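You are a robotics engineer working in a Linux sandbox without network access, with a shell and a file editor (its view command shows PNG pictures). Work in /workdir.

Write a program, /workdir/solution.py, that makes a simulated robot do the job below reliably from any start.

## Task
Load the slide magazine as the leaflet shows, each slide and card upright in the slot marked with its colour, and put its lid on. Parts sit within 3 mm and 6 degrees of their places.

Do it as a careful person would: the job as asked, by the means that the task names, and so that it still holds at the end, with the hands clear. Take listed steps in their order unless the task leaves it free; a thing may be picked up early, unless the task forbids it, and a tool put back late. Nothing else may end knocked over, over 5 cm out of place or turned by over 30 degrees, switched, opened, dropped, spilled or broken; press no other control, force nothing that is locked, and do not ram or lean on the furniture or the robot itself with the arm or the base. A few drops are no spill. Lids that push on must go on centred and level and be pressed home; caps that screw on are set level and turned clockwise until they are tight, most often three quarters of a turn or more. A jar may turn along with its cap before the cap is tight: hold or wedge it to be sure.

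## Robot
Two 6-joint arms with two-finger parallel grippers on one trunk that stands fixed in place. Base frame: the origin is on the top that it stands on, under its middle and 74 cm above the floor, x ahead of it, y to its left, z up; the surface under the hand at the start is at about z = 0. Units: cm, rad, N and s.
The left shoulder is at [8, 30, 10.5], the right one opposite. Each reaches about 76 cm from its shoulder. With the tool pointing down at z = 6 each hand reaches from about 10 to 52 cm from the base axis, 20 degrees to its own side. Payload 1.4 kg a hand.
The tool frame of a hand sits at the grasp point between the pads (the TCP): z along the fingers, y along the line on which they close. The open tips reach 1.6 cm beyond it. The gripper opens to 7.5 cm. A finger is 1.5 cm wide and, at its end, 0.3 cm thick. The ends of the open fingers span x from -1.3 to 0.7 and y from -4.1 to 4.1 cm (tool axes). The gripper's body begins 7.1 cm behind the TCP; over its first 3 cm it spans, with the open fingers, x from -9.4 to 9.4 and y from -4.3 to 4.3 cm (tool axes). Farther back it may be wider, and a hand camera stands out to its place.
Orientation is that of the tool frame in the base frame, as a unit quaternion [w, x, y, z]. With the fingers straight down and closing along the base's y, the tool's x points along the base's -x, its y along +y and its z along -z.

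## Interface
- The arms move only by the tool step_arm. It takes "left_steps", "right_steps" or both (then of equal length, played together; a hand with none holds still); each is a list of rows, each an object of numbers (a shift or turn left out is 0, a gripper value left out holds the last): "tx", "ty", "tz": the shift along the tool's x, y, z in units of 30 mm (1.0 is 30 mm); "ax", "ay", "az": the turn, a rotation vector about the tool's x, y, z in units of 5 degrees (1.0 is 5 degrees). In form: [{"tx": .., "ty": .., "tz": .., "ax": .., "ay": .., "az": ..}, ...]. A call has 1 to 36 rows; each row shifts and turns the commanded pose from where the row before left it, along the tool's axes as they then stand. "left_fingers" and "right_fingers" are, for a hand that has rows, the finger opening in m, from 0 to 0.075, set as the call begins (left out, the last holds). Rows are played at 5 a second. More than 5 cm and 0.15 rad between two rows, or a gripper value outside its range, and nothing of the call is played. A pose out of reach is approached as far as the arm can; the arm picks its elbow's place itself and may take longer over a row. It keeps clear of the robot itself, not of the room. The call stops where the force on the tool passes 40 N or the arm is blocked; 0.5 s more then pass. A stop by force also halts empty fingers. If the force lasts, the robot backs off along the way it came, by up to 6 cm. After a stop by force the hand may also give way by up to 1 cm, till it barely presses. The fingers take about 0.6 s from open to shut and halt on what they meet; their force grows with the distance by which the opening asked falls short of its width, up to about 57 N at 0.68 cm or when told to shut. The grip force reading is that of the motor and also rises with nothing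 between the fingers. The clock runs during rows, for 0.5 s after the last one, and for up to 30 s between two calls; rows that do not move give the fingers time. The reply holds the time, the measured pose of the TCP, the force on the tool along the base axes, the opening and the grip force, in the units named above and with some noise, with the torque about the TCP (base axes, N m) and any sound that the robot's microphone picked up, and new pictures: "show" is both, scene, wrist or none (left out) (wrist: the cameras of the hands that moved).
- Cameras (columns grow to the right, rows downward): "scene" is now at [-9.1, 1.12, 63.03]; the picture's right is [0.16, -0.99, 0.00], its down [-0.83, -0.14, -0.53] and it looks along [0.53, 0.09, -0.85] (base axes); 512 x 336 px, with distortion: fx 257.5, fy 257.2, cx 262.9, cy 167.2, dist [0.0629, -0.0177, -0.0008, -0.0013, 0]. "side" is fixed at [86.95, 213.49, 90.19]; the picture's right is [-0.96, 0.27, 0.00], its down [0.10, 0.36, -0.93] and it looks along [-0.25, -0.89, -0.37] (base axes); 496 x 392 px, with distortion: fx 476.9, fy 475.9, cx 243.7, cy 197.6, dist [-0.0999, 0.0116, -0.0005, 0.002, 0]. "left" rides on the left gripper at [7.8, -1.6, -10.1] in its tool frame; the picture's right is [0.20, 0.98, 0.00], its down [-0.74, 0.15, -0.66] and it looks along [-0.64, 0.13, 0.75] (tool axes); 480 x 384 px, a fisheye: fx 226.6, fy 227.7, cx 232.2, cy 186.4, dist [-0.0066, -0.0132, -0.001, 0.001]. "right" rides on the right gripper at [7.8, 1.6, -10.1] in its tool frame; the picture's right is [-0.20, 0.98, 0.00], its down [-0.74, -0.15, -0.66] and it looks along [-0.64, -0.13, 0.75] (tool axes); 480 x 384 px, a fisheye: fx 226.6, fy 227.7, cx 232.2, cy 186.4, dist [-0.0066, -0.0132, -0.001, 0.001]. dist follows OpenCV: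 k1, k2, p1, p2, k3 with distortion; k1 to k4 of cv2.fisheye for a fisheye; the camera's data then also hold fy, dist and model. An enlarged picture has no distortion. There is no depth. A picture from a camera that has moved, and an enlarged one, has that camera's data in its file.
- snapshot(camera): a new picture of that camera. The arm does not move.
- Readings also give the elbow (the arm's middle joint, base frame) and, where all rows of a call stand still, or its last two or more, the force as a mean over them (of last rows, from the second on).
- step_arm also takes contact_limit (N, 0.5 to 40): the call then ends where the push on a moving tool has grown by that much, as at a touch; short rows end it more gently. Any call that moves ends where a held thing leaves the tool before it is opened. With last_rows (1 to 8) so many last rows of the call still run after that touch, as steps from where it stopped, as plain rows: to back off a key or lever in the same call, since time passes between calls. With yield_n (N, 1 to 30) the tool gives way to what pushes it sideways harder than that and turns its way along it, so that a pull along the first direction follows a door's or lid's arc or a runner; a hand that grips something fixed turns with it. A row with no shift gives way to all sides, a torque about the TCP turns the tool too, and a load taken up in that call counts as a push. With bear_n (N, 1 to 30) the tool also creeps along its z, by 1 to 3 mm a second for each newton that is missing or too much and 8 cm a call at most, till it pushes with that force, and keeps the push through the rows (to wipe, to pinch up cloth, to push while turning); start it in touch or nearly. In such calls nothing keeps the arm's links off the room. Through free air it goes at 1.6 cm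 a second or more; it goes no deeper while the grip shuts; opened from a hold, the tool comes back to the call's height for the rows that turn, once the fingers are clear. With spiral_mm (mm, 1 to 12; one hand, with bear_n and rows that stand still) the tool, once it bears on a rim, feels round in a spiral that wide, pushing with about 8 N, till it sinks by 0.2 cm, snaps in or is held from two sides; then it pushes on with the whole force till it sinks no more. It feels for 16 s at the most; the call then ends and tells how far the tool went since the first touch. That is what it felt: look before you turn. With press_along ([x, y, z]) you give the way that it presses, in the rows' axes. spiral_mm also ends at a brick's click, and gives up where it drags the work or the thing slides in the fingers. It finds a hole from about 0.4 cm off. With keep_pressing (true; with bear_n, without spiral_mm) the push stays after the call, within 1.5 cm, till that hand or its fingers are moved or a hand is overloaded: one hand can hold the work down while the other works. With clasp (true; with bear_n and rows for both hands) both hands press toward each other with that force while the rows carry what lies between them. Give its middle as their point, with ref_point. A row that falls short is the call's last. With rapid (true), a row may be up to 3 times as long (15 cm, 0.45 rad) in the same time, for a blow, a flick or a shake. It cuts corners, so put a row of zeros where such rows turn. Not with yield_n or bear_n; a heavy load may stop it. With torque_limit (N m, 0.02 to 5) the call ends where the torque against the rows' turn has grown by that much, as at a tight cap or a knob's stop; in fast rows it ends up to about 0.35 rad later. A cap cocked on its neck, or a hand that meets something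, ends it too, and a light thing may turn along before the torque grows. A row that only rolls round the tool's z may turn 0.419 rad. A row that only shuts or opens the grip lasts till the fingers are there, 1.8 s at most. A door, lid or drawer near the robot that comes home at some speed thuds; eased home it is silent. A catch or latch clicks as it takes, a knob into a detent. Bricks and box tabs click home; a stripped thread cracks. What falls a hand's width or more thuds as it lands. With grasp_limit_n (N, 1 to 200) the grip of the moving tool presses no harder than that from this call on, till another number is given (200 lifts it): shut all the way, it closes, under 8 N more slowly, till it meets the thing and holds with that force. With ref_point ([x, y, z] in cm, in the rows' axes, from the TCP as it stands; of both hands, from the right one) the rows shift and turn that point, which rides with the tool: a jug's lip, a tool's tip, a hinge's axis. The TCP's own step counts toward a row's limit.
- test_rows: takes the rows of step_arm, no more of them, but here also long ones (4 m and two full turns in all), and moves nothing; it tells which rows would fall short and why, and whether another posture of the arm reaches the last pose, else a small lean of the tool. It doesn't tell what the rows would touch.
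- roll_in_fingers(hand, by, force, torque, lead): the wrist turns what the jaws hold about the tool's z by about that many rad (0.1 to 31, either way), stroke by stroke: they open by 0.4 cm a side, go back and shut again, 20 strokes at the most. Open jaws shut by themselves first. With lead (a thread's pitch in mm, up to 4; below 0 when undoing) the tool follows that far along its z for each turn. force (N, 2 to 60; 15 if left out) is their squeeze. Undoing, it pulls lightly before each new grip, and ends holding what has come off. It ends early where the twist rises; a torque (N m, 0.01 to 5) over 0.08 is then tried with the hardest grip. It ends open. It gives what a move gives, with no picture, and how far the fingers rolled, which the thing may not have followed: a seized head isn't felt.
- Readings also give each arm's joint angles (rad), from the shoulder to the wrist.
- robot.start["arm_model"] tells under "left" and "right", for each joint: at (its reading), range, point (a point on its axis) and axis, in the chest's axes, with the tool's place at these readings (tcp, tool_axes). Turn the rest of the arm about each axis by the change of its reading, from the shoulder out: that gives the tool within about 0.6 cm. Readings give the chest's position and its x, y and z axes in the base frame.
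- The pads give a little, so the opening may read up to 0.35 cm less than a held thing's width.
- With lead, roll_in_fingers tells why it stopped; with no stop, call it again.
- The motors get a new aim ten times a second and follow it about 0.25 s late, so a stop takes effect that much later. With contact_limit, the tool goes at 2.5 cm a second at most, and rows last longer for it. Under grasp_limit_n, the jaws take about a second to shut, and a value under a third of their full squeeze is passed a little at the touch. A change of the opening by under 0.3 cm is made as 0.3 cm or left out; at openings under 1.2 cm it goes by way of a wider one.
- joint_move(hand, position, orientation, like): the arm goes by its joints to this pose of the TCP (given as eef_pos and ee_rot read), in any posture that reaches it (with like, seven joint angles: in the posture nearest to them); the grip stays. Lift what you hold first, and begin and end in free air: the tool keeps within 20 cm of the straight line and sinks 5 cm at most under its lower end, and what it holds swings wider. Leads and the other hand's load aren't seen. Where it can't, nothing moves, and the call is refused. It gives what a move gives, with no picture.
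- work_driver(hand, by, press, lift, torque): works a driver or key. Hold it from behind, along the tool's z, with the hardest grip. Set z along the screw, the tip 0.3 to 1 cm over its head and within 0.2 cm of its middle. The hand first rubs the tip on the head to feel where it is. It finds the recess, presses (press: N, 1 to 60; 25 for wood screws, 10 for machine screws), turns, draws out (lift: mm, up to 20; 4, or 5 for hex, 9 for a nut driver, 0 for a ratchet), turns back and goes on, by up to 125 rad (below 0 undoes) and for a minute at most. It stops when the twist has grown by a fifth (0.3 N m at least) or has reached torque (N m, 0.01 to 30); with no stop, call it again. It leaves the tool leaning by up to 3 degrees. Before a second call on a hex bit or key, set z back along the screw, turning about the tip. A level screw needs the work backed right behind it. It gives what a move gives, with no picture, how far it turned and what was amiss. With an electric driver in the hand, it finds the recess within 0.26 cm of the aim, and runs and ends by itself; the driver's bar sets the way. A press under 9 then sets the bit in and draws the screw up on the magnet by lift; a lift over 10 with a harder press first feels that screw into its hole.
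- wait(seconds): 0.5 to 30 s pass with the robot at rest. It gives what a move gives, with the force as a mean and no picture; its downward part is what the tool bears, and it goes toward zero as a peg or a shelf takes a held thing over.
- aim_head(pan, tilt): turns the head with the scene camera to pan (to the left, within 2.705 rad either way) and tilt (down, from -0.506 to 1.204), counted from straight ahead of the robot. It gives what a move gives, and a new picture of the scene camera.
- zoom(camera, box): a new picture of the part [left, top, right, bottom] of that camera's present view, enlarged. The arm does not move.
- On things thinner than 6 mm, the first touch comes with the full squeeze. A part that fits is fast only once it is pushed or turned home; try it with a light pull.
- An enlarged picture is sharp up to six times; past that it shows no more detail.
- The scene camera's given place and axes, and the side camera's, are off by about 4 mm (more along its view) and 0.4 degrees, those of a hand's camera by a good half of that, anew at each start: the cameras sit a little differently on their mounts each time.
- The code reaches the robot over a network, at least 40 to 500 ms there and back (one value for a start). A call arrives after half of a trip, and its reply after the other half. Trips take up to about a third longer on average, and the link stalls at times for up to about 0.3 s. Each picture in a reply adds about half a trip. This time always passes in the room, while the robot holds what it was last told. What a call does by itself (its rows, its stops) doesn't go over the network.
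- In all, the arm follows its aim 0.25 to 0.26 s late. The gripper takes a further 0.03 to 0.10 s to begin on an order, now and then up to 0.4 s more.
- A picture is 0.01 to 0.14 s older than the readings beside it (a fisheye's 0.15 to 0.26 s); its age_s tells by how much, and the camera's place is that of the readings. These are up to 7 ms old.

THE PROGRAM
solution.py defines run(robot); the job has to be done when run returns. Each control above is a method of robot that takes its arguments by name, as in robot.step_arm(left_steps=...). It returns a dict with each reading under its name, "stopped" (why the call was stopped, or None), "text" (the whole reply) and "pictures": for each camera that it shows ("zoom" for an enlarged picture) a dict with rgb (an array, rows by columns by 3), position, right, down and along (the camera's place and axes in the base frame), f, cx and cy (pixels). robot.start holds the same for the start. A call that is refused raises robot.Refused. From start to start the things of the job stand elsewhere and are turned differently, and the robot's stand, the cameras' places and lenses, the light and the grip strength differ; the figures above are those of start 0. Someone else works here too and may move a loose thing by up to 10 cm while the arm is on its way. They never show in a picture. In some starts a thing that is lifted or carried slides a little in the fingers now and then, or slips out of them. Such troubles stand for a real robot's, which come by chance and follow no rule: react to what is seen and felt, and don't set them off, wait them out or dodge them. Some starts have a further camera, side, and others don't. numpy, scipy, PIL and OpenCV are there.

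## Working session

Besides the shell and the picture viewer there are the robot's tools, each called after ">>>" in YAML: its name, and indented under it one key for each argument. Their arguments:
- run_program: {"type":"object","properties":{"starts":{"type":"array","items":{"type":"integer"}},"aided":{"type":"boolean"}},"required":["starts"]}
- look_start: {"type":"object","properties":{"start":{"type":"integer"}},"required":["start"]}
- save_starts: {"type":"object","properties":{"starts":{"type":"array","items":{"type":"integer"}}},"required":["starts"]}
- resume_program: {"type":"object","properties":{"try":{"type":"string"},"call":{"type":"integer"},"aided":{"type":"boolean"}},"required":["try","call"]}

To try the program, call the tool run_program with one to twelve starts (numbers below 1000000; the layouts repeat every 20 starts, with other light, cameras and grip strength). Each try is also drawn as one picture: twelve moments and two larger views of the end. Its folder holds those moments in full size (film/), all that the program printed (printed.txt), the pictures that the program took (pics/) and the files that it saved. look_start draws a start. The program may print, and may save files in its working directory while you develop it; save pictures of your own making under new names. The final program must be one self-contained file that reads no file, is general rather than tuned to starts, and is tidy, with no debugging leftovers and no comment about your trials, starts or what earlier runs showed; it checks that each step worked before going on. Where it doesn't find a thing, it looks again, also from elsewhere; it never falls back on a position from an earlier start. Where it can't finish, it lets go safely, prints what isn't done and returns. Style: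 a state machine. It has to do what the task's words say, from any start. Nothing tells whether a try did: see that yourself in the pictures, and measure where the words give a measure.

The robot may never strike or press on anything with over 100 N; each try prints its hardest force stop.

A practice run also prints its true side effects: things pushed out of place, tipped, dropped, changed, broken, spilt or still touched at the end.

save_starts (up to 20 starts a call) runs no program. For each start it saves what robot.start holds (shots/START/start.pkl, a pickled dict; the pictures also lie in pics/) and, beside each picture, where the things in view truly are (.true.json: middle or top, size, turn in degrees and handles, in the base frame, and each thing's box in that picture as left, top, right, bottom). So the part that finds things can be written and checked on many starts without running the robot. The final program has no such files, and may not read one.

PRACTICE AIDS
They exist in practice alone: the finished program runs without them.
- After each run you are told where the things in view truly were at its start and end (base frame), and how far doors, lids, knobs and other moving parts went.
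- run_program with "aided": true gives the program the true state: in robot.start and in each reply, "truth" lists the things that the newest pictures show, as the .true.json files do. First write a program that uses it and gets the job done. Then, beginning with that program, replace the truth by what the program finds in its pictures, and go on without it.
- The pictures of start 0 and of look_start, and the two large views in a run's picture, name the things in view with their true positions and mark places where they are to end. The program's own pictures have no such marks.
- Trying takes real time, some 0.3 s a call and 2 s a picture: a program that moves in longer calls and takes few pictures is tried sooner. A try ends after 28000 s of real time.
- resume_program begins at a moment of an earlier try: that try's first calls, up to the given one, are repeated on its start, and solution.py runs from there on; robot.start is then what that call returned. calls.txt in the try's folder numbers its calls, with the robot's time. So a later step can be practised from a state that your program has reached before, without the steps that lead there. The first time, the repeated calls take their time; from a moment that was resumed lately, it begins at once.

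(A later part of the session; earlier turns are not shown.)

```bash
cd /workdir/dev; cat p9_job.py
```

```text
# ---------------------------------------------------------------- the job

ASKEW = spread_of([0.15, 0.2, 0.6], [0, 5, 0])
LEANING = carried(spread_of([0.1, 0.15, 0.02], [5, 0.2, 2]), shift(0, 0, SLIDE[2]))
MOST_TROUBLES = 20


class Job(Cell):
    """Each state does one step, checks it, and returns the next state."""

    def __init__(self, robot):
        super().__init__(robot)
        self.magazine, self.lid, self.racks, self.parts, self.plan = None, None, [], [], None
        self.troubles, self.vain_searches, self.helping = 0, 0, None

    def run(self):
        state = self.start
        while state:
            try:
                state = state()
            except (Trouble, self.robot.Refused) as trouble:
                print("Trouble:", trouble)
                self.troubles += 1
                for arm in self.arms:
                    arm.in_step &= isinstance(trouble, Trouble)
                state = self.recover if self.troubles < MOST_TROUBLES + 3 else self.report

    # ---- looks

    def see_magazine(self, arm):
        self.belief.loosen(self.magazine, JOSTLED)
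        picture = arm.picture(apply(self.magazine.T, grid([-5.2, 5.2], [-7, 7], [DECK])))
        if not self.see(arm, picture, self.magazine, 0.42, STANDING):
            raise Trouble("the magazine isn't where it was")

    def see_held(self):
        plan, arm, part = self.plan, self.plan.arm, self.plan.part
        if not plan.holds():
            raise Trouble(f"the {part.title} has left the fingers")
        picture = arm.picture(part.surroundings(0.9))
        return self.see(arm, picture, part, 0.45, plan.grip.spread([0.35, 0, 0.35], [0, 5, 0]))

    def see_part(self, margin):
        """Looks at the part to be taken, and at what it stands in; tells how far from its known place it was."""
        arm, part = self.plan.arm, self.plan.part
        base, before = part.holder or part, inv(arm.T) @ part.T
        self.belief.loosen(base, base.own(JOSTLED))
        picture = arm.picture(part.surroundings(margin))
        there = self.see(arm, picture, base, 0.35, base.own(STANDING))
        if part.holder:
            there = self.see(arm, picture, part, 0.45 if there else 0.6)
        if not there:
            raise Trouble(f"the {part.title} isn't where it was")
        return apart(before, inv(arm.T) @ part.T)[0]

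    def find(self, kind, name, shape, **options):
        self.things.append(kind(self.belief, name, shape, self.seek(name, shape, self.things, **options), STANDING))
        return self.things[-1]

    # ---- states

    def start(self):
        for arm in self.arms:
            arm.find_fingers()
        return self.survey

    def survey(self):
        """Finds the things on the table."""
        self.things, full = [], loaded(rack_shape(), [("slide", seat) for seat in SEATS])
        self.park(*self.arms)
        self.head.aim(0, 1.0)
        self.overview = self.head.wide
        self.leaflet = self.find(Thing, "leaflet", leaflet_shape(), margin=0)
        self.magazine = self.find(Thing, "magazine", magazine_shape())
        self.racks = [self.find(Thing, "rack", full) for _ in range(2)]
        self.lid = self.find(Lid, "lid", lid_shape(), yaw=25)
        self.things.remove(self.leaflet)
        return self.identify

    def identify(self):
        """Tells the slides apart by their colours, from one place after another while two might be mixed up."""
        misfits = {(rack, k): [] for rack in self.racks for k in range(len(SEATS))}
        for viewer in self.lookouts():
            for rack in [rack for rack in self.racks if viewer.faces(rack.T)]:
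                picture = viewer.picture(apply(rack.T, 1.15 * rack.shape.corners()))
                if self.see(viewer, picture, rack, 0.4):
                    hiding = self.hiding(viewer, [])
                    for k, seat in enumerate(SEATS):
                        misfits[rack, k] += colour_misfits(picture, inv(viewer.eye) @ rack.T @ seat, hiding)
            order, lead = sort_by_colour(misfits.values())
            if lead > 0.15:
                break
        if lead < 0.03:
            raise Trouble("the slides can't be told apart")
        places = [(SEATS[k], IN_GROOVE, rack) for rack, k in misfits]
        slides = [Slide(self.belief, k, *places[i]) for k, i in enumerate(order)]
        self.things, self.parts = self.things + slides, slides + [self.lid]
        for rack in self.racks:
            rack.shape = rack_shape()
        return self.choose

    def choose(self):
        """Plans for the next part in the leaflet's order."""
        part = next((part for part in self.parts if part.status != "done"), None)
        held = any(arm.held for arm in self.arms)
        if not held and (not part or self.troubles >= MOST_TROUBLES):
            return self.finish
        if part.status == "placed":
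            return self.inspect
        self.plan = best_plan(self, part, self.plan if held else None, self.troubles < MOST_TROUBLES)
        self.park(self.other(self.plan.arm))
        if not self.plan.arm.tuned and (self.plan.then or self.plan).base:
            return self.tune
        return self.offer if self.plan.in_air else self.carry if held else self.approach

    def tune(self):
        """Learns the errors of an arm's readings from views of the magazine."""
        plan = self.plan.then or self.plan
        arm, (more, opening) = plan.arm, (3, None) if plan.arm.held else (0, plan.grip.opening)
        for height, aside in ((7.5, -3), (6, 2)):
            self.travel(arm, arm.solve(arm.raised(plan.placing(more, aside), 4, height))[0], opening)
            self.see_magazine(arm)
        self.plan.arm.tuned = True
        return self.choose

    def approach(self):
        plan, arm = self.plan, self.plan.arm
        self.travel(arm, arm.solve(plan.taking(3.3))[0], plan.grip.opening)
        if plan.part.fallen:
            arm.distrust()
        if self.see_part(4.0) > 1.5:
            return self.choose
        arm.go(plan.taking(1.6), plan.taking())
        if self.see_part(1.8) > 1.0:
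            raise Trouble(f"the {plan.part.title} has moved")
        return self.grasp

    def grasp(self):
        plan, arm, part = self.plan, self.plan.arm, self.plan.part
        arm.settle(plan.taking(), (0, 0, TIP), 0.15, 3)
        if plan.grip.lying:
            arm.dip((0, 0, TIP), 0.4 + arm.T[2, 3] - plan.taking()[2, 3])
        origin = part.local, IN_GROOVE if part.holder else part.own(STANDING), part.holder
        plan.close()
        part.origin = origin
        arm.go(shift(0, 0, 2) @ arm.T, arm.raised(arm.T, 2.5, part.rise(part.T)), speed=1.5)
        self.see_held()
        return self.choose if plan.seat is None else self.carry

    def offer(self):
        """Holds the part out to the other hand, which looks at it from a few sides."""
        plan, part, taking, taker = self.plan, self.plan.part, self.plan.then, self.plan.then.arm
        self.troubles += 1
        self.travel(plan.arm, plan.arm.solve(plan.placing())[0])
        self.see_held()
        sights = 0
        for aside in (6, -6, 0):
            view = taking.taking() @ shift(y=aside) @ DRAWN_BACK
            if not aside or self.free(taker, view):
                self.travel(taker, taker.solve(view)[0], taking.grip.opening)
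                taker.distrust()
                sights += self.see(taker, taker.picture(part.surroundings(2 + taker.doubt)), part, 0.5)
        if not sights:
            raise Trouble(f"the {taker.hand} hand doesn't see the {part.title}")
        return self.take_over

    def take_over(self):
        giving, plan = self.plan, self.plan.then
        arm, part, self.helping = plan.arm, plan.part, plan
        for back in (3, 0):
            arm.go(plan.taking() @ shift(z=-back))
            if not self.see(arm, arm.picture(part.surroundings(1.8)), part, 0.4):
                raise Trouble(f"the {arm.hand} hand doesn't see the {part.title}")
        arm.settle(plan.taking(), (0, 0, TIP), 0.15, 3)
        plan.close()
        self.plan, self.helping, giving.arm.held = plan, giving, None
        self.withdraw()
        self.see_held()
        return self.choose

    def withdraw(self):
        """Opens the hand that has been helping at a part, and draws it back."""
        arm, opening, self.helping = self.helping.arm, self.helping.grip.opening, None
        arm.let_go(opening)
        arm.go(arm.T @ DRAWN_BACK)

    def carry(self):
        plan, arm, part = self.plan, self.plan.arm, self.plan.part
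        over = plan.placing(0, part.descent[0][1] if plan.base else 0)
        self.travel(arm, arm.solve(arm.raised(over, part.clear, part.rise(over @ part.local)))[0])
        self.see_held()
        if not plan.base:
            return self.set_down
        before = inv(arm.T) @ self.magazine.T
        self.see_magazine(arm)
        return self.choose if apart(before, inv(arm.T) @ self.magazine.T)[0] > 1.5 else self.align

    def align(self):
        plan, arm, part = self.plan, self.plan.arm, self.plan.part
        arm.go(*[plan.placing(*place) for place in part.descent], plan.hover())
        if plan.offset()[2] > part.mouth + 2:
            raise Trouble(f"the {part.title} has landed on the slides")
        self.see_held()
        self.see_magazine(arm)
        arm.settle(plan.hover(), plan.foot(), 0.1)
        return self.insert

    def insert(self):
        """Lowers the part into the mouth of its seat; where it catches, lifts it for a fresh look."""
        plan, arm, part = self.plan, self.plan.arm, self.plan.part
        plan.lower(part.free)
        self.see_held()
        self.see_magazine(arm)
        _, aside, height = plan.offset()
        if height < part.free + 0.45 and abs(aside) < 0.35:
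            return self.press if part is self.lid else self.release
        plan.tries += 1
        if plan.tries == 4:
            raise Trouble(f"the {part.title} doesn't go in")
        arm.go(shift(0, 0, part.clear - height) @ arm.T)
        return self.align

    def press(self):
        for force in (4, 10, 18, 25, 10, 0):
            self.plan.arm.push(force)
        return self.release

    def release(self):
        plan, arm = self.plan, self.plan.arm
        plan.leave()
        arm.let_go(plan.grip.width + 0.6)
        arm.go(shift(0, 0, 2.8) @ arm.T, speed=1.5)
        return self.inspect

    def inspect(self):
        """Checks, from where the camera sees it aslant, that the part stands in its seat."""
        plan, arm, part = self.plan, self.plan.arm, self.plan.part
        above = plan.placing(2.8 + part.free)
        side = np.sign((inv(part.T) @ above @ arm.lens)[1, 3]) * part.T[:3, 1]
        views = [shift(*aside * side) @ above for aside in (3, -6, 6, 0)]
        for view in [view for view in views if self.free(arm, view)] or [arm.T]:
            self.travel(arm, arm.solve(view)[0], plan.grip.width + 0.6)
            self.see_magazine(arm)
            if self.see(arm, arm.picture(part.surroundings(0.9)), part, 0.5, ASKEW):
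                along, aside, height = (inv(plan.seat) @ part.local)[:3, 3]
                if max(abs(along), abs(aside), height) < 0.35:
                    part.status = "done"
                    return self.choose
                if max(abs(along), abs(aside)) < 0.5 and plan.taps < 2:
                    return self.tap
                part.status = "waiting"
                raise Trouble(f"the {part.title} stands beside its seat")
        part.status, part.lost = "waiting", part.T[:3, 3]
        raise Trouble(f"the {part.title} isn't in its seat")

    def tap(self):
        """Pushes a part that stands too high down with the shut fingertips."""
        plan, arm, part = self.plan, self.plan.arm, self.plan.part
        plan.taps += 1
        top = apply(part.T, part.shape.corners()[:, 2].max() * UP)
        R = plan.placing()[:3, :3]
        over = pose(R, top + 1.2 * UP - TIP * R[:, 2])
        arm.go(shift(0, 0, 1) @ over, over, opening=0)
        arm.dip((0, 0, TIP), 1.2 + (inv(plan.seat) @ part.local)[2, 3])
        arm.push(part.seating_force)
        arm.go(shift(0, 0, 2.5) @ arm.T)
        plan.leave()
        return self.inspect

    def set_down(self):
        """Puts the part on the table."""
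        plan, arm, part = self.plan, self.plan.arm, self.plan.part
        arm.go(plan.placing(3), plan.placing(1.2))
        plan.lower(-0.4)
        self.see_held()
        on_edge = plan.grip.width < 1
        part.put(levelled(part.T @ inv(plan.grip.stance)) @ plan.grip.stance, part.own(JOSTLED) + LEANING * on_edge)
        arm.let_go(plan.grip.width + 0.6)
        if plan.then and on_edge:
            self.plan = plan.then
            return self.tilt
        arm.go(shift(0, 0, 3) @ arm.T)
        return self.choose

    def tilt(self):
        """Tilts the hand to its next grip, while the slide stands between the fingers."""
        arm, part = self.plan.arm, self.plan.part
        arm.go(self.plan.taking())
        self.see(arm, arm.picture(part.surroundings(1.8)), part, 0.5)
        return self.grasp

    def recover(self):
        """Lifts the hand off the work and clears the view."""
        if not self.plan:
            return self.survey if self.troubles < 3 else self.report
        plan, arm, part = self.plan, self.plan.arm, self.plan.part
        if self.helping:
            self.helping.arm.sync()
            self.withdraw()
        arm.sync()
        if arm.held and not plan.holds():
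            arm.held = None
            if plan.base and np.linalg.norm(plan.offset()[:2]) < 2:
                plan.leave()
            else:
                part.lost = part.T[:3, 3]
                part.put(*part.origin)
        if part.status == "waiting" and not arm.held:
            part.failed.append(plan)
            self.belief.loosen(part, 4 * IN_GROOVE)
            if part.lost is None and (not part.holder or len(part.failed) > 1):
                part.lost = part.T[:3, 3]
        if not arm.held and arm.opening < plan.grip.width + 0.4:
            arm.let_go(plan.grip.width + 0.6)
        rise = part.rise(part.T) if arm.held else CRUISE + TIP - arm.T[2, 3]
        if rise > 0:
            arm.go(arm.raised(arm.T, 1, rise + 0.6))
        self.park(*self.arms)
        return self.search

    def search(self):
        """Checks the things that stand on the table, and finds those again that have been moved."""
        part = self.plan.part
        standing = [thing for thing in self.things if not thing.holder and thing is not part]
        for thing in standing:
            shape = self.outline(thing)[0]
            if not self.see(self.head, self.head.picture(apply(thing.T, 1.2 * shape.corners())), thing, 0.4, STANDING):
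                others = [other for other in standing if other is not thing]
                thing.put(self.seek(thing.name, shape, others, yaw=15), STANDING)
        return self.choose if part.lost is None else self.retrieve

    def retrieve(self):
        """Finds a part that has fallen, or that isn't where it was."""
        part = self.plan.part
        T = self.seek_lost(part)
        if T is None:
            print(f"The {part.title} isn't in sight.")
            self.vain_searches += 1
        else:
            self.lay(part, T)
        part.lost, part.fallen = None, True
        return self.choose if self.vain_searches < 2 else self.finish

    def finish(self):
        self.park(*self.arms)
        return self.report

    def report(self):
        missing = [part.title for part in self.parts if part.status != "done"] if self.parts else ["all the parts"]
        print("Not in place: " + ", ".join(missing) if missing else "The magazine is loaded and its lid is on.")


def run(robot):
    Job(robot).run()
```

```bash
cd /workdir/dev; cat p7_cell.py p8_plan.py
```

```text
# ---------------------------------------------------------------- the work place

STANDING = spread_of([1.2, 1.2, 0.01], [0.03, 0.03, 6])
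JOSTLED = spread_of([0.08, 0.08, 0], [0, 0, 0.4])
IN_GROOVE = carried(spread_of([0.16, 0.03, 0.02], [0.7, 0.3, 0.4]), shift(0, 0, 2))
CRUISE = 7.8
PARKED, LOOKOUT = np.array([[0.0, -0.45, 1.35, 0.9, np.pi / 2, 0.0], [0.0, -0.2, 1.6, 1.42, np.pi / 2, 0.0]])
DOWNWARD = [R for R in Rotation.random(3000, 0).as_matrix() if R[2, 2] < -0.62]
POST = [Box.spanning((-5.2, -5.2, 0), (5.2, 5.2, 5.5)), Box(pose(turn([0, -0.2, 0]), (-6, 0, 32)), (2.6, 2.6, 33))]


def berth(radius, other):
    """The room that is kept between two balls of different arms; it is least between their fingertips."""
    return 0.35 * (radius + other)


class Cell:
    """The robot and the things round it: looking at them, and moving between them."""

    def __init__(self, robot):
        self.robot, self.belief, self.things, self.leaflet = robot, Belief(), [], None
        self.head, self.overview, self.random = Head(robot, self.belief), None, np.random.default_rng(0)
        self.arms = [Arm(robot, hand, self.belief) for hand in ("left", "right")]

    def other(self, arm):
        return self.arms[1 - self.arms.index(arm)]

    def hiding(self, viewer, shown):
        """The boxes, in the camera's frame, that may hide the things to be shown."""
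        boxes = [box for thing in self.things if thing not in shown for box in thing.boxes()]
        if viewer is self.head:
            balls = [ball for arm in self.arms for ball in zip(*arm.balls(arm.q))]
            boxes += [Box(shift(*centre), [0.8 * radius] * 3) for centre, radius in balls if radius > 2]
        else:
            boxes += [box for arm in self.arms if arm is viewer or arm.held in shown for box in arm.boxes()]
        back = inv(viewer.eye)
        return [box.at(back).grown(-0.02) for box in boxes]

    def outline(self, thing):
        """The shape to look for, and the things in it; a rack counts with its slides."""
        slides = [other for other in self.things if other.holder is thing and thing.name == "rack"]
        return loaded(thing.shape, [(s.name, s.local) for s in slides]) if slides else thing.shape, [thing] + slides

    def see(self, viewer, picture, thing, least, doubt=None):
        """Learns from a picture where a thing is, which may have moved within doubt; tells whether it was there."""
        sight = viewer.keys + thing.keys, lambda: inv(viewer.eye) @ thing.T
        (T, _, spread), (shape, shown) = self.belief.expect(*sight), self.outline(thing)
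        fitter = Fitter(picture, shape, T, self.hiding(viewer, shown))
        match = fitter.find(spread)
        away = untwist(inv(T) @ match.T)
        unlikely = away @ np.linalg.solve(spread, away) > 30
        if doubt is not None:
            moved = fitter.find(spread + doubt)
            away = untwist(inv(T) @ moved.T)
            lead = -0.05 if unlikely else max(0.07, 0.015 * away @ np.linalg.solve(spread + doubt, away))
            if moved.score > max(least, match.score - 0.03) and moved.merit > match.merit + lead:
                if apart(T, moved.T)[0] > 4 * max(1, viewer.doubt):
                    return False
                self.belief.loosen(thing, 2 * doubt)
                match = moved
        if match.score > least:
            self.belief.learn(*sight, match)
        return match.score > least

    def on_table(self, points):
        """Whether the first view of the table showed its top at these points."""
        uv = self.overview.project(points * [1, 1, 0])
        shades = self.overview.sample(uv) / self.overview.cast() / TOP
        return self.overview.inside(uv).all() and (np.ptp(shades, axis=1) < 0.22 * shades.mean(1)).all()

    def obstacles(self, arm, things):
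        boxes = POST + [Box(shift(*other.chain.foot), (4.2, 4.2, 7)) for other in self.arms]
        boxes += [box for thing in things if thing.holder is not arm for box in thing.boxes()]
        if self.leaflet:
            wall = Box.spanning((-90, 33, 0), (90, 60, 120)).at(self.leaflet.T)
            boxes += [box.grown(0.8) for box in self.leaflet.boxes()] + [wall]
        return boxes

    def clearance(self, arm, q, things=(), floor=0.0, opening=None, alone=False):
        """The least gap (cm) round the arm at these joint angles; the upper arm's foot is left out."""
        centres, radii = arm.balls(q, opening)
        own, own_radii = centres[..., :5, :], radii[:5]
        centres, radii = centres[..., 2:, :], radii[2:]
        gaps = centres[..., 2] - floor
        low, high = centres.reshape(-1, 3).min(0) - 9, centres.reshape(-1, 3).max(0) + 9
        for box in self.obstacles(arm, things):
            corners = box.corners()
            if (corners.max(0) > low).all() and (corners.min(0) < high).all():
                gaps = np.minimum(gaps, box.distance(centres))
        other = self.other(arm)
        for centre, radius in zip(*other.balls(PARKED if alone else other.q)):
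            if (centre > low - radius).all() and (centre < high + radius).all():
                gaps = np.minimum(gaps, np.linalg.norm(centres - centre, axis=-1) - radius - berth(radius, radii))
        inner = np.linalg.norm(centres[..., 11:, None, :] - own[..., None, :, :], axis=-1) - own_radii - 2.2
        gaps[..., 11:] = np.minimum(gaps[..., 11:], inner.min(-1))
        return (gaps - radii).min(-1)

    def free(self, arm, T):
        q, room = arm.solve(T)
        return room > 0.05 and self.clearance(arm, q, self.things) > 0.3

    def route(self, arm, goal, opening):
        """A short joint path to the goal that keeps, where it can, above all that stands on the table."""
        start, random = arm.q, np.random.default_rng(0)

        def gaps(path):
            return np.array([25 * arm.room(path), self.clearance(arm, path, self.things, opening=opening),
                             self.clearance(arm, path, floor=CRUISE, opening=opening)])

        def judge(vias):
            way = np.array([start, *vias, goal])
            path = np.vstack([np.linspace(a, b, 2 + int(np.abs(b - a).max() / 0.05))[:-1] for a, b in zip(way, way[1:])]
                             + [goal])
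            away = np.abs(path[:, None] - [start, goal]).max(-1)
            wanted = np.minimum(1.2, (ends[:, None] - 0.3 + np.multiply.outer([5, 6, 3], away)).min(-1))
            lack = np.maximum(wanted - gaps(path), 0).max(1)
            return lack @ [5, 5, 1] + 2 * np.linalg.norm(np.diff(way, axis=0), axis=1).sum(), lack, vias, path

        ends = gaps(np.array([start, goal]))
        cost, lack, vias, path = judge(np.linspace(start, goal, 5)[[1, 3]])
        for attempt in range(400):
            if not lack.any():
                break
            upward = np.array([0, -0.5, 0, -0.2, 0, 0]) * (attempt % 2)
            aside = random.normal(size=6) * [0.2, 0.4, 0.5, 0.6, 0.4, 0.2] + upward
            trial = judge(vias + np.outer(random.choice([0, 1, 1], 2), aside) * random.uniform(0.2, 1) ** 2)
            if trial[0] < cost:
                cost, lack, vias, path = trial
        if lack[:2].max() > 0.6 or ends[:2, 1].min() < -0.5:
            raise Trouble(f"the {arm.hand} arm finds no free way")
        return path

    def travel(self, arm, goal, opening=None):
        if not arm.in_step:
            arm.sync()
        arm.follow(self.route(arm, goal, opening), opening=opening)

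    def park(self, *arms):
        for arm in arms:
            if np.abs(PARKED - arm.q).max() > 0.2:
                self.travel(arm, PARKED)

    def lookouts(self):
        """Brings one camera after another to a view of the table."""
        for pan in (0, 0.7, -0.7):
            self.head.aim(pan, 1.0)
            yield self.head
        for arm in self.arms:
            for swing in (-0.9, 0, 0.9):
                if self.clearance(arm, LOOKOUT + swing * SWING, self.things) > 3:
                    self.travel(arm, LOOKOUT + swing * SWING)
                    yield arm
            self.park(arm)

    def vacant(self, viewer, points, things):
        """Whether these points lie outside the things and aren't hidden by an arm."""
        return np.all([seen(apply(inv(viewer.eye), points), self.hiding(viewer, self.things))]
                      + [thing.boxes()[0].distance(points) > 2 for thing in things], axis=0)

    def seek(self, name, shape, avoid, margin=3.3, yaw=6):
        """Looks for a thing from one place after another, and gives its pose."""
        for viewer in self.lookouts():
            picture, eye, leads = viewer.picture(), viewer.eye, []
            spread = spread_of([1.5, 1.5, viewer.doubt], [viewer.doubt, viewer.doubt, yaw])
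            for T in sweep(picture, eye, shape, lambda points: self.vacant(viewer, points, avoid), 6, margin):
                match = Fitter(picture, shape, inv(eye) @ T).find(spread, keep=1, tries=1000)
                leads.append((match.merit, levelled(eye @ match.T)))
            for _, T in sorted(leads, key=lambda lead: -lead[0])[:3]:
                if not viewer.faces(T):
                    continue
                close = viewer.picture(apply(T, shape.corners() * 1.15))
                ways = [Fitter(close, shape, inv(viewer.eye) @ T @ F).find(spread) for F in (np.eye(4), HALF_TURN)]
                best = max(ways, key=lambda m: m.merit)
                if best.score > 0.45 and best.colour > 0.4:
                    T = levelled(viewer.eye @ best.T)
                    self.park(*self.arms)
                    return T
        raise Trouble(f"the {name} isn't in sight")

    def viewpoints(self, arm, place):
        """Joint angles at which the hand points at a place from above, and the directions from there to its camera."""
        poses = np.array([pose(R, place - back * R[:, 2]) for R in DOWNWARD for back in (14, 20)])
        (q, room), ways = arm.solve(poses), (poses @ arm.lens)[:, :3, 3] - place
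        ways /= np.linalg.norm(ways, axis=1, keepdims=True)
        good = (room > 0.12) & (ways[:, 2] > 0.6) & (self.clearance(arm, q, self.things, 6, 7.5, alone=True) > 2)
        return q[good], ways[good]

    def round_about(self, place):
        """Brings the head's camera, then that of the nearer hand, to views of a place from different sides."""
        self.park(*self.arms)
        yield self.head
        views = {arm: self.viewpoints(arm, place) for arm in self.arms}
        arm = max(views, key=lambda arm: len(views[arm][0]) * (1 + 2 * arm.tuned))
        (q, ways), used = views[arm], [self.head.eye[:3, 3] - place]
        for _ in range(min(4, len(q))):
            alike = (ways @ np.transpose(used) / np.linalg.norm(used, axis=1)).max(1)
            best = np.argmin(alike + 0.03 * np.abs(q - arm.q).max(1))
            used.append(ways[best])
            self.travel(arm, q[best], 7.5)
            arm.distrust()
            yield arm

    def berths(self, part):
        """The poses in which a part may stand in other things, each with that thing."""
        return [(holder.T @ T, holder) for holder in self.things for T in part.berths.get(holder.name, ())]

    def scan(self, part, place, radius):
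        """How surely a lost part rests within a radius of a place, and its pose there."""
        place, others, views = np.r_[place[:2], 2], [thing for thing in self.things if thing is not part], []
        for viewer in self.round_about(place):
            picture = viewer.picture(place + radius * grid([-0.8, 0.8], [-0.8, 0.8], [0]))
            for thing in others:
                if not thing.holder and thing.boxes()[0].distance(place) < radius:
                    self.see(viewer, picture, thing, 0.35)
            views.append(View(picture, viewer.eye, self.hiding(viewer, [part])))
        ground = Ground(place, [box for thing in others for box in thing.boxes()], part.shape)
        berths = np.array([T for T, _ in self.berths(part) if np.linalg.norm(T[:3, 3] - place) < radius + 2])
        finds = [Scanner(part.shape, face, views, ground).find(stance, berths, radius) for stance, face in part.stances]
        return max(finds, key=lambda find: find[0])

    def seek_lost(self, part):
        """Looks for a part where it was lost and then farther off; gives its pose if it was found."""
        finds, radius = [], 8 + part.shape.corners().max()
        for place in [part.lost] + [part.lost + flat(0, 0, k * np.pi / 3)[:3, 0] * 1.5 * radius for k in range(6)]:
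            sureness, T = self.scan(part, place, radius)
            if sureness > 0.06 and (sureness < 0.25 or np.hypot(*(T[:2, 3] - place[:2])) > 0.7 * radius):
                finds.append(self.scan(part, T[:3, 3], 0.65 * radius))
            finds.append((sureness, T))
            sureness, T = max(finds, key=lambda find: find[0])
            if sureness > 0.14:
                break
        return T if sureness > 0.07 else None

    def lay(self, part, T):
        """Takes a part to rest at about the pose T: in a berth or flat on the table, if it nearly does."""
        stances = [stance @ way for stance, face in part.stances for way in face.turns]
        rests = self.berths(part) + [(levelled(T @ inv(stance)) @ stance, None) for stance in stances]
        rest, holder = min(rests, key=lambda rest: np.hypot(*apart(rest[0], T) * np.array([1, 4])))
        if (np.array(apart(rest, T)) > (0.7, 0.14)).any():
            part.put(T, spread_of(0.3, 3))
        elif holder:
            part.put(inv(holder.T) @ rest, 4 * IN_GROOVE, holder)
        else:
            part.put(rest, carried(spread_of([0.3, 0.3, 0.05], [1, 1, 3]), pose(rest[:3, :3])))

# ---------------------------------------------------------------- parts, grips and plans

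PADS, DRAWN_BACK = shift(0, 0, 1), shift(0, 0, -6)
TILTS = np.radians(np.arange(-45, 76, 5))
STANDING_UP, LYING = shift(z=SLIDE[2]), pose(turn([np.pi / 2, 0, 0]), (0, 0, SLIDE[1]))
ON_ITS_SIDE = pose(turn([0, np.pi / 2, 0]), (-2.8, 0, 3.3))


class Grip:
    """A way to hold a part that is in some stance on the table.

    The fingertips reach down to a frame above the table, tilted about the line that they close on.
    """

    def __init__(self, stance, frame, tilt, width, opening, force, cost):
        R = turn([0, tilt, 0]) @ np.diag([1.0, -1, -1])
        self.T = inv(stance) @ frame @ pose(R, 0.65 * abs(np.sin(tilt)) * UP - R @ (0.08, 0, TIP))
        self.stance, self.upright, self.lying = stance, stance[2, 2] > 0.9, abs(stance[2, 1]) > 0.9
        self.width, self.opening, self.force, self.cost = width, opening, force, cost + (tilt - 0.2) ** 2

    def spread(self, cm, degrees):
        """The spread of a held part's pose that goes with this spread between the pads; one that lay may be skew."""
        return carried(spread_of(cm, degrees) + spread_of(0, [3, 0, 0]) * self.lying, inv(self.T @ PADS))

    def lifted(self, T, height):
        """The part's pose T, raised as nearly straight up as the gap between the fingers leads."""
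        across = (T @ self.T)[:3, 1]
        return shift(*height * (UP - across[2] * across) / np.sqrt(1.0001 - across[2] ** 2)) @ T


def families(stance, frame, *rest, along=0.0):
    """Two families of grips, with the camera on either side; those of one family differ only in their tilt."""
    return [[Grip(stance, side @ shift(along), tilt, *rest) for tilt in TILTS] for side in (frame, frame @ HALF_TURN)]


class Part(Thing):
    """A thing that goes to its seat on the magazine.

    Heights are those of its foot above the seat: at clear it moves freely, at mouth it enters, and at free it is let
    go. It comes down by way of the heights and side steps in descent, which keep it off the slides that are in.
    After a fall it rests in about one of its stances, or stands in a berth of some thing; lost is where to look for it.
    """

    def __init__(self, *thing):
        super().__init__(*thing)
        self.status, self.failed, self.origin, self.lost, self.fallen = "waiting", [], None, None, False

    @property
    def title(self):
        return self.name if self.name in ("lid", "card") else self.name + " slide"

    @property
    def loose(self):
        """Whether it may be at any turn: it has fallen, or is in a hand."""
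        return self.fallen or isinstance(self.holder, Arm)

    def surroundings(self, margin):
        return apply(self.T, self.shape.boxes[0].grown(margin).corners())

    def rise(self, T):
        """How far it has to be lifted from the pose T to pass over everything."""
        return CRUISE + 0.4 - apply(T, self.shape.corners())[:, 2].min()


class Slide(Part):
    foot, clear, mouth, free, descent = np.array([0, 0, -SLIDE[2]]), 3.7, 2.0, 1.0, ((4.3, -1.4), (3.7, -0.6))
    seating_force, seated = 3, carried(spread_of([0.06, 0.03, 0.03], [1.2, 0.5, 0.5]), shift(0, 0, 1.6))
    berths = {"magazine": np.vstack([slot(k) @ ON_EACH_EDGE for k in range(len(ORDER))]),
              "rack": np.vstack([shift(x, y, z + SLIDE[2]) @ ON_EACH_EDGE
                                 for y, z in GROOVES for x in np.arange(-15, 15, 0.3)])}

    def __init__(self, belief, k, *place):
        super().__init__(belief, ORDER[k], slide_shape(ORDER[k]), *place)
        self.seat, self.stances = slot(k), [(stance, slide_face(self.name)) for stance in (LYING, STANDING_UP)]

    def sequels(self, way, ways):
        """The ways in which it can be taken on from the table: it only stands between fingers on its faces."""
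        return [way] if way.grips[0].width < 1 else []

    def grips(self):
        """By its faces or its sides, at the top or, if loose, anywhere; in the magazine, with the fingers close."""
        edges = STANDING_UP @ ON_EACH_EDGE[:4 if self.loose else 1]
        if isinstance(self.holder, Thing) and self.holder.name == "magazine":
            return [grips for stance in edges for grips in families(stance, shift(z=3.9), 0.3, 1.3, 30, 0)]
        grips, (force, cost) = [], (3, 6) if self.name == "card" else (15, 3)
        for stance in edges:
            grips += families(stance, shift(z=3.9), 0.3, 2.4, 30, 0)
            grips += families(stance, shift(z=3.9), 0.3, 2.4, 30, 0.4, along=1.5)
        grips += families(STANDING_UP, shift(z=3.8) @ QUARTER_TURN, 5.0, 7.0, force, cost)
        tall = np.ptp(self.shape.corners()[:, 2])
        for stance, z in product((LYING, LYING @ HALF_TURN) if self.loose else (), (-0.4, 0.1)):
            for y in (-1.2, 0, 1.2):
                grips += families(stance, flat(0, y, np.pi / 2, z), 5.0, 6.6, force, 3 + z + abs(y) / 3)
            grips += families(stance, shift(0, SLIDE[2] - tall / 2, z), tall, tall + 1.6, force, 4 + z)
        return grips


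class Lid(Part):
    foot, clear, mouth, free, descent, seat = np.zeros(3), 5.6, 1.4, 0.45, ((5.6, 0.0),), LID_SEAT
    seating_force, seated = 25, spread_of([0.04, 0.04, 0.3], [1.5, 2, 0.4])
    stances, berths = [(np.eye(4), lid_top()), (ON_ITS_SIDE, lid_side())], {}

    def sequels(self, way, ways):
        return ways if way.grips[0].upright else []

    def grips(self):
        """By its bar; if loose, also across its upper wall, from the rim to the top."""
        grips = families(np.eye(4), shift(z=5.85) @ QUARTER_TURN, 1.2, 4.0, 50, 0)
        grips += families(np.eye(4), shift(z=5.85), 5.0, 7.5, 50, 0.6)
        for stance, y in product((ON_ITS_SIDE, ON_ITS_SIDE @ HALF_TURN) if self.loose else (), (-4, 0, 4)):
            grips += families(stance, flat(0, y, np.pi / 2, 5.2), 5.6, 7.5, 30, 1 + abs(y) / 8)
        return grips


class Plan:
    """An arm takes a part by a grip to a seat: on a base, on the table, or in the air. Another plan may follow.

    A plan with no seat just lifts the part.
    """

    def __init__(self, arm, part, grip, base, seat, cost):
        self.arm, self.part, self.grip, self.base, self.seat = arm, part, grip, base, seat
        self.cost, self.then, self.in_air, self.tries, self.taps = cost, None, False, 0, 0

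    def taking(self, height=0.0):
        return self.grip.lifted(self.part.T, height) @ self.grip.T

    def placing(self, height=0.0, aside=0.0):
        held = inv(self.part.local) if self.part.holder is self.arm else self.grip.T
        return (self.base.T if self.base else np.eye(4)) @ shift(0, aside, height) @ self.seat @ held

    def foot(self):
        """The held part's foot, in the tool frame."""
        return apply(self.part.local, self.part.foot)

    def offset(self):
        """Where the held part's foot is from its place, along the axes of the base."""
        away = apply(self.arm.T, self.foot()) - apply(self.placing(), self.foot())
        return away @ self.base.T[:3, :3] if self.base else away

    def hover(self):
        """The tool's pose from which a dip takes the part's foot through the mouth of its seat."""
        arm = self.arm
        q = arm.solve(self.placing(self.part.mouth))[0]
        return arm.chain.forward(q - SHOULDER * max(0.018, 0.5 / arm.lever(q, self.foot()))) @ arm.mount

    def lower(self, goal):
        """Lowers the held part to this height in a few dips, unless the arm stalls."""
        arm, mouth = self.arm, self.part.mouth
        lever = arm.lever(arm.q, self.foot())
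        for _ in range(5):
            height = self.offset()[2]
            if height < goal + 0.25:
                break
            if height > mouth or lever > 28:
                arm.dip(self.foot(), height - max(goal, min(mouth - 0.01 * lever, height - 0.02 * lever)))
            else:
                arm.nudge(self.placing(max(goal, height - 0.5)), self.foot(), 0.15)
            if arm.stalled():
                break

    def leave(self):
        """From now on the part is taken to stand in its seat."""
        self.part.put(self.seat, self.part.seated, self.base)
        self.part.status, self.part.fallen = "placed", False

    def close(self):
        """Shuts the fingers; from now on the part is taken to lie between them."""
        arm, part, grip = self.arm, self.part, self.grip
        arm.grip(0, 6, grasp_limit_n=grip.force)
        if not self.holds():
            raise Trouble(f"the fingers missed the {part.title}")
        off = untwist(inv(arm.T @ PADS) @ self.taking() @ PADS) * [1, 0, 1, 0, 1, 0]
        part.put(PADS @ twist(off) @ inv(grip.T @ PADS), grip.spread([0.1, 0.01, 0.08], [0.3, 0.8, 0.3]), arm)
        arm.held = part

    def holds(self):
        return abs(self.arm.opening + 0.02 - 0.98 * self.grip.width) < 0.12 + 0.05 * self.grip.width


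class Way:
    """What it costs one arm to handle a part with each grip of a family."""

    def __init__(self, cell, part, arm, grips):
        self.cell, self.part, self.arm, self.grips = cell, part, arm, grips
        self.others = [thing for thing in cell.things if thing is not part]
        self.seats, magazine = (part.seat, part.seat @ HALF_TURN), cell.magazine.T
        far = max(0, np.linalg.norm(magazine[:3, 3] - arm.chain.foot) - 40) / 10
        places = [magazine @ shift(0, aside, height) for height, aside in ((part.free + 0.5, 0), part.descent[0])]
        self.seating = np.full((2, len(grips)), np.inf)
        if grips[0].upright:
            self.seating = np.array([self.effort(places @ seat, grips[0].width) for seat in self.seats])
            self.seating += far + 0.5 * (not arm.tuned)

    def effort(self, poses, opening):
        """How hard it is to hold the part at these poses, and to lift it from the last one over everything."""
        held, top = np.array([grip.T for grip in self.grips]), shift(0, 0, self.part.rise(poses[-1])) @ poses[-1]
        q, room = self.arm.solve(np.array([T @ held for T in (*poses, top)]))
        gap, reached = np.full(room.shape, -1.0), room > 0
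        if reached.any():
            gap[reached] = self.cell.clearance(self.arm, q[reached], self.others, opening=opening, alone=True)
        barred = (room < 0.02) | (gap < -0.4) if self.arm.held else (room < 0.06) | (gap < 0)
        cost = np.where(barred, np.inf, 0.05 / np.maximum(room, 0.01) + 0.3 / np.maximum(gap + 0.2, 0.05))
        return cost[:-1].max(0) + np.minimum(0.3 * cost[-1], 1.5)

    def taking(self, T):
        failed = [plan.grip.T for plan in self.part.failed if plan.arm is self.arm]
        costs = [grip.cost + 0.5 * sum(apart(grip.T, other)[1] < 0.2 for other in failed) for grip in self.grips]
        return self.effort((T, self.grips[0].lifted(T, 3)), self.grips[0].opening) + costs

    def holding(self, plan):
        """No cost for the grip that a plan has the part in, and no way to the others."""
        return np.where([plan.arm is self.arm and np.allclose(grip.T, plan.grip.T) for grip in self.grips], 0, np.inf)

    def onward(self, costs):
        """The best plan to the part's seat, where each grip has cost this much so far."""
        total = self.seating + costs
        seat, grip = np.unravel_index(total.argmin(), total.shape)
        return Plan(self.arm, self.part, self.grips[grip], self.cell.magazine, self.seats[seat], total.min())

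    def lifting(self, costs):
        return Plan(self.arm, self.part, self.grips[costs.argmin()], None, None, costs.min())

    def stopovers(self, costs):
        """Plans that stand the part on the bare table, in easy reach."""
        chain, boxes = self.arm.chain, self.cell.obstacles(self.arm, self.others)
        stance = self.grips[0].stance
        half = np.abs(apply(stance, self.part.shape.corners())).max(0)[:2] + 2
        footprint = grid(*np.outer(half, np.linspace(-1, 1, 5)), [0])
        swings, yaws = chain.side * np.arange(-0.8, 1.1, 0.2), np.arange(8) * np.pi / 4
        for reach, swing, yaw in grid([24, 30, 36, 42], swings, yaws):
            spot = flat(*chain.foot[:2], swing) @ flat(reach, 0, yaw)
            points, spot = apply(spot, footprint), spot @ stance
            if all(box.distance(points).min() > 1 for box in boxes) and self.cell.on_table(points):
                total = costs + self.taking(spot)
                if total.min() < np.inf:
                    yield Plan(self.arm, self.part, self.grips[total.argmin()], None, spot, total.min())


def cheapest(plans):
    return min(plans, key=lambda plan: plan.cost)


def meeting_places(cell, giver):
    """Poses of a tool, between the arms, in which it can hold a part out and draw back; and their joint angles."""
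    points = cell.random.uniform([24, -14, 13], [42, 14, 27], (5000, 3))
    poses = pose(Rotation.random(len(points), cell.random).as_matrix(), points)
    q, room = giver.solve(np.array([poses, poses @ DRAWN_BACK]))
    good = np.flatnonzero((room.min(0) > 0.2) & (poses[:, 2, 2] < 0.2))
    good = good[cell.clearance(giver, q[:, good], cell.things, CRUISE, alone=True).min(0) > 1]
    return poses[good], q[0, good]


def hand_overs(cell, plan, ways):
    """Plans that pass a held part to the other hand: to seat it, or else to hold it for a new grip of the first."""
    giver, taker, part = plan.arm, cell.other(plan.arm), plan.part
    poses, holding = meeting_places(cell, giver)
    (theirs, radii), poses = giver.balls(holding, plan.grip.opening), poses @ part.local
    others = [thing for thing in cell.things if thing is not part]
    for way in [way for way in ways if way.arm is taker and len(poses)]:
        for grip, seating in list(zip(way.grips, way.seating.min(0)))[1::2]:
            q, room = taker.solve(np.array([poses @ grip.T, poses @ grip.T @ DRAWN_BACK]))
            costs = np.where(room.min(0) > 0.15, 0.1 / room.min(0) + 0.05 * poses[:, 2, 3], np.inf)
            best = np.argsort(costs)[:6]
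            mine, sizes = taker.balls(q[0, best], grip.opening)
            gaps = np.linalg.norm(mine[:, :, None] - theirs[best, None], axis=-1) - sizes[:, None] - radii
            gaps = np.minimum((gaps - berth(sizes[:, None], radii)).min((1, 2)),
                              cell.clearance(taker, q[:, best], others, CRUISE, grip.opening, alone=True).min(0))
            costs = np.where(gaps > 0, costs[best] + 0.3 / (np.abs(gaps) + 0.2), np.inf)
            cost = costs.min() + grip.cost + min(seating, 10 + 10 * grip.upright)
            offer = Plan(giver, part, plan.grip, None, poses[best[costs.argmin()]], cost)
            offer.in_air, offer.then = True, Plan(taker, part, grip, None, None, cost)
            yield offer


def best_plan(cell, part, plan=None, final=True):
    """The best plan for a part, from where it stands or from the grip of a plan; if not final, just to the table."""
    ways = [Way(cell, part, arm, grips) for arm in cell.arms for grips in part.grips()]
    starts = {way: way.holding(plan) if plan else way.taking(part.T) for way in ways}
    plans = [way.onward(starts[way]) for way in ways if final]
    if all(plan.cost == np.inf for plan in plans):
        for way in ways:
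            sequels = [sequel for sequel in part.sequels(way, ways) if sequel.seating.min() < np.inf]
            for stop in way.stopovers(starts[way]) if starts[way].min() < np.inf and (sequels or not final) else ():
                if final:
                    stop.then = cheapest(sequel.onward(sequel.taking(stop.seat)) for sequel in sequels)
                    stop.cost += stop.then.cost
                plans.append(stop)
    if all(plan.cost == np.inf for plan in plans) and final and min(way.seating.min() for way in ways) < np.inf:
        plans = list(hand_overs(cell, plan, ways)) if plan else [way.lifting(starts[way]) for way in ways]
    plans = [plan for plan in plans if plan.cost < np.inf]
    if not plans:
        raise Trouble(f"the {part.title} can't be brought to its place")
    return cheapest(plans)
```

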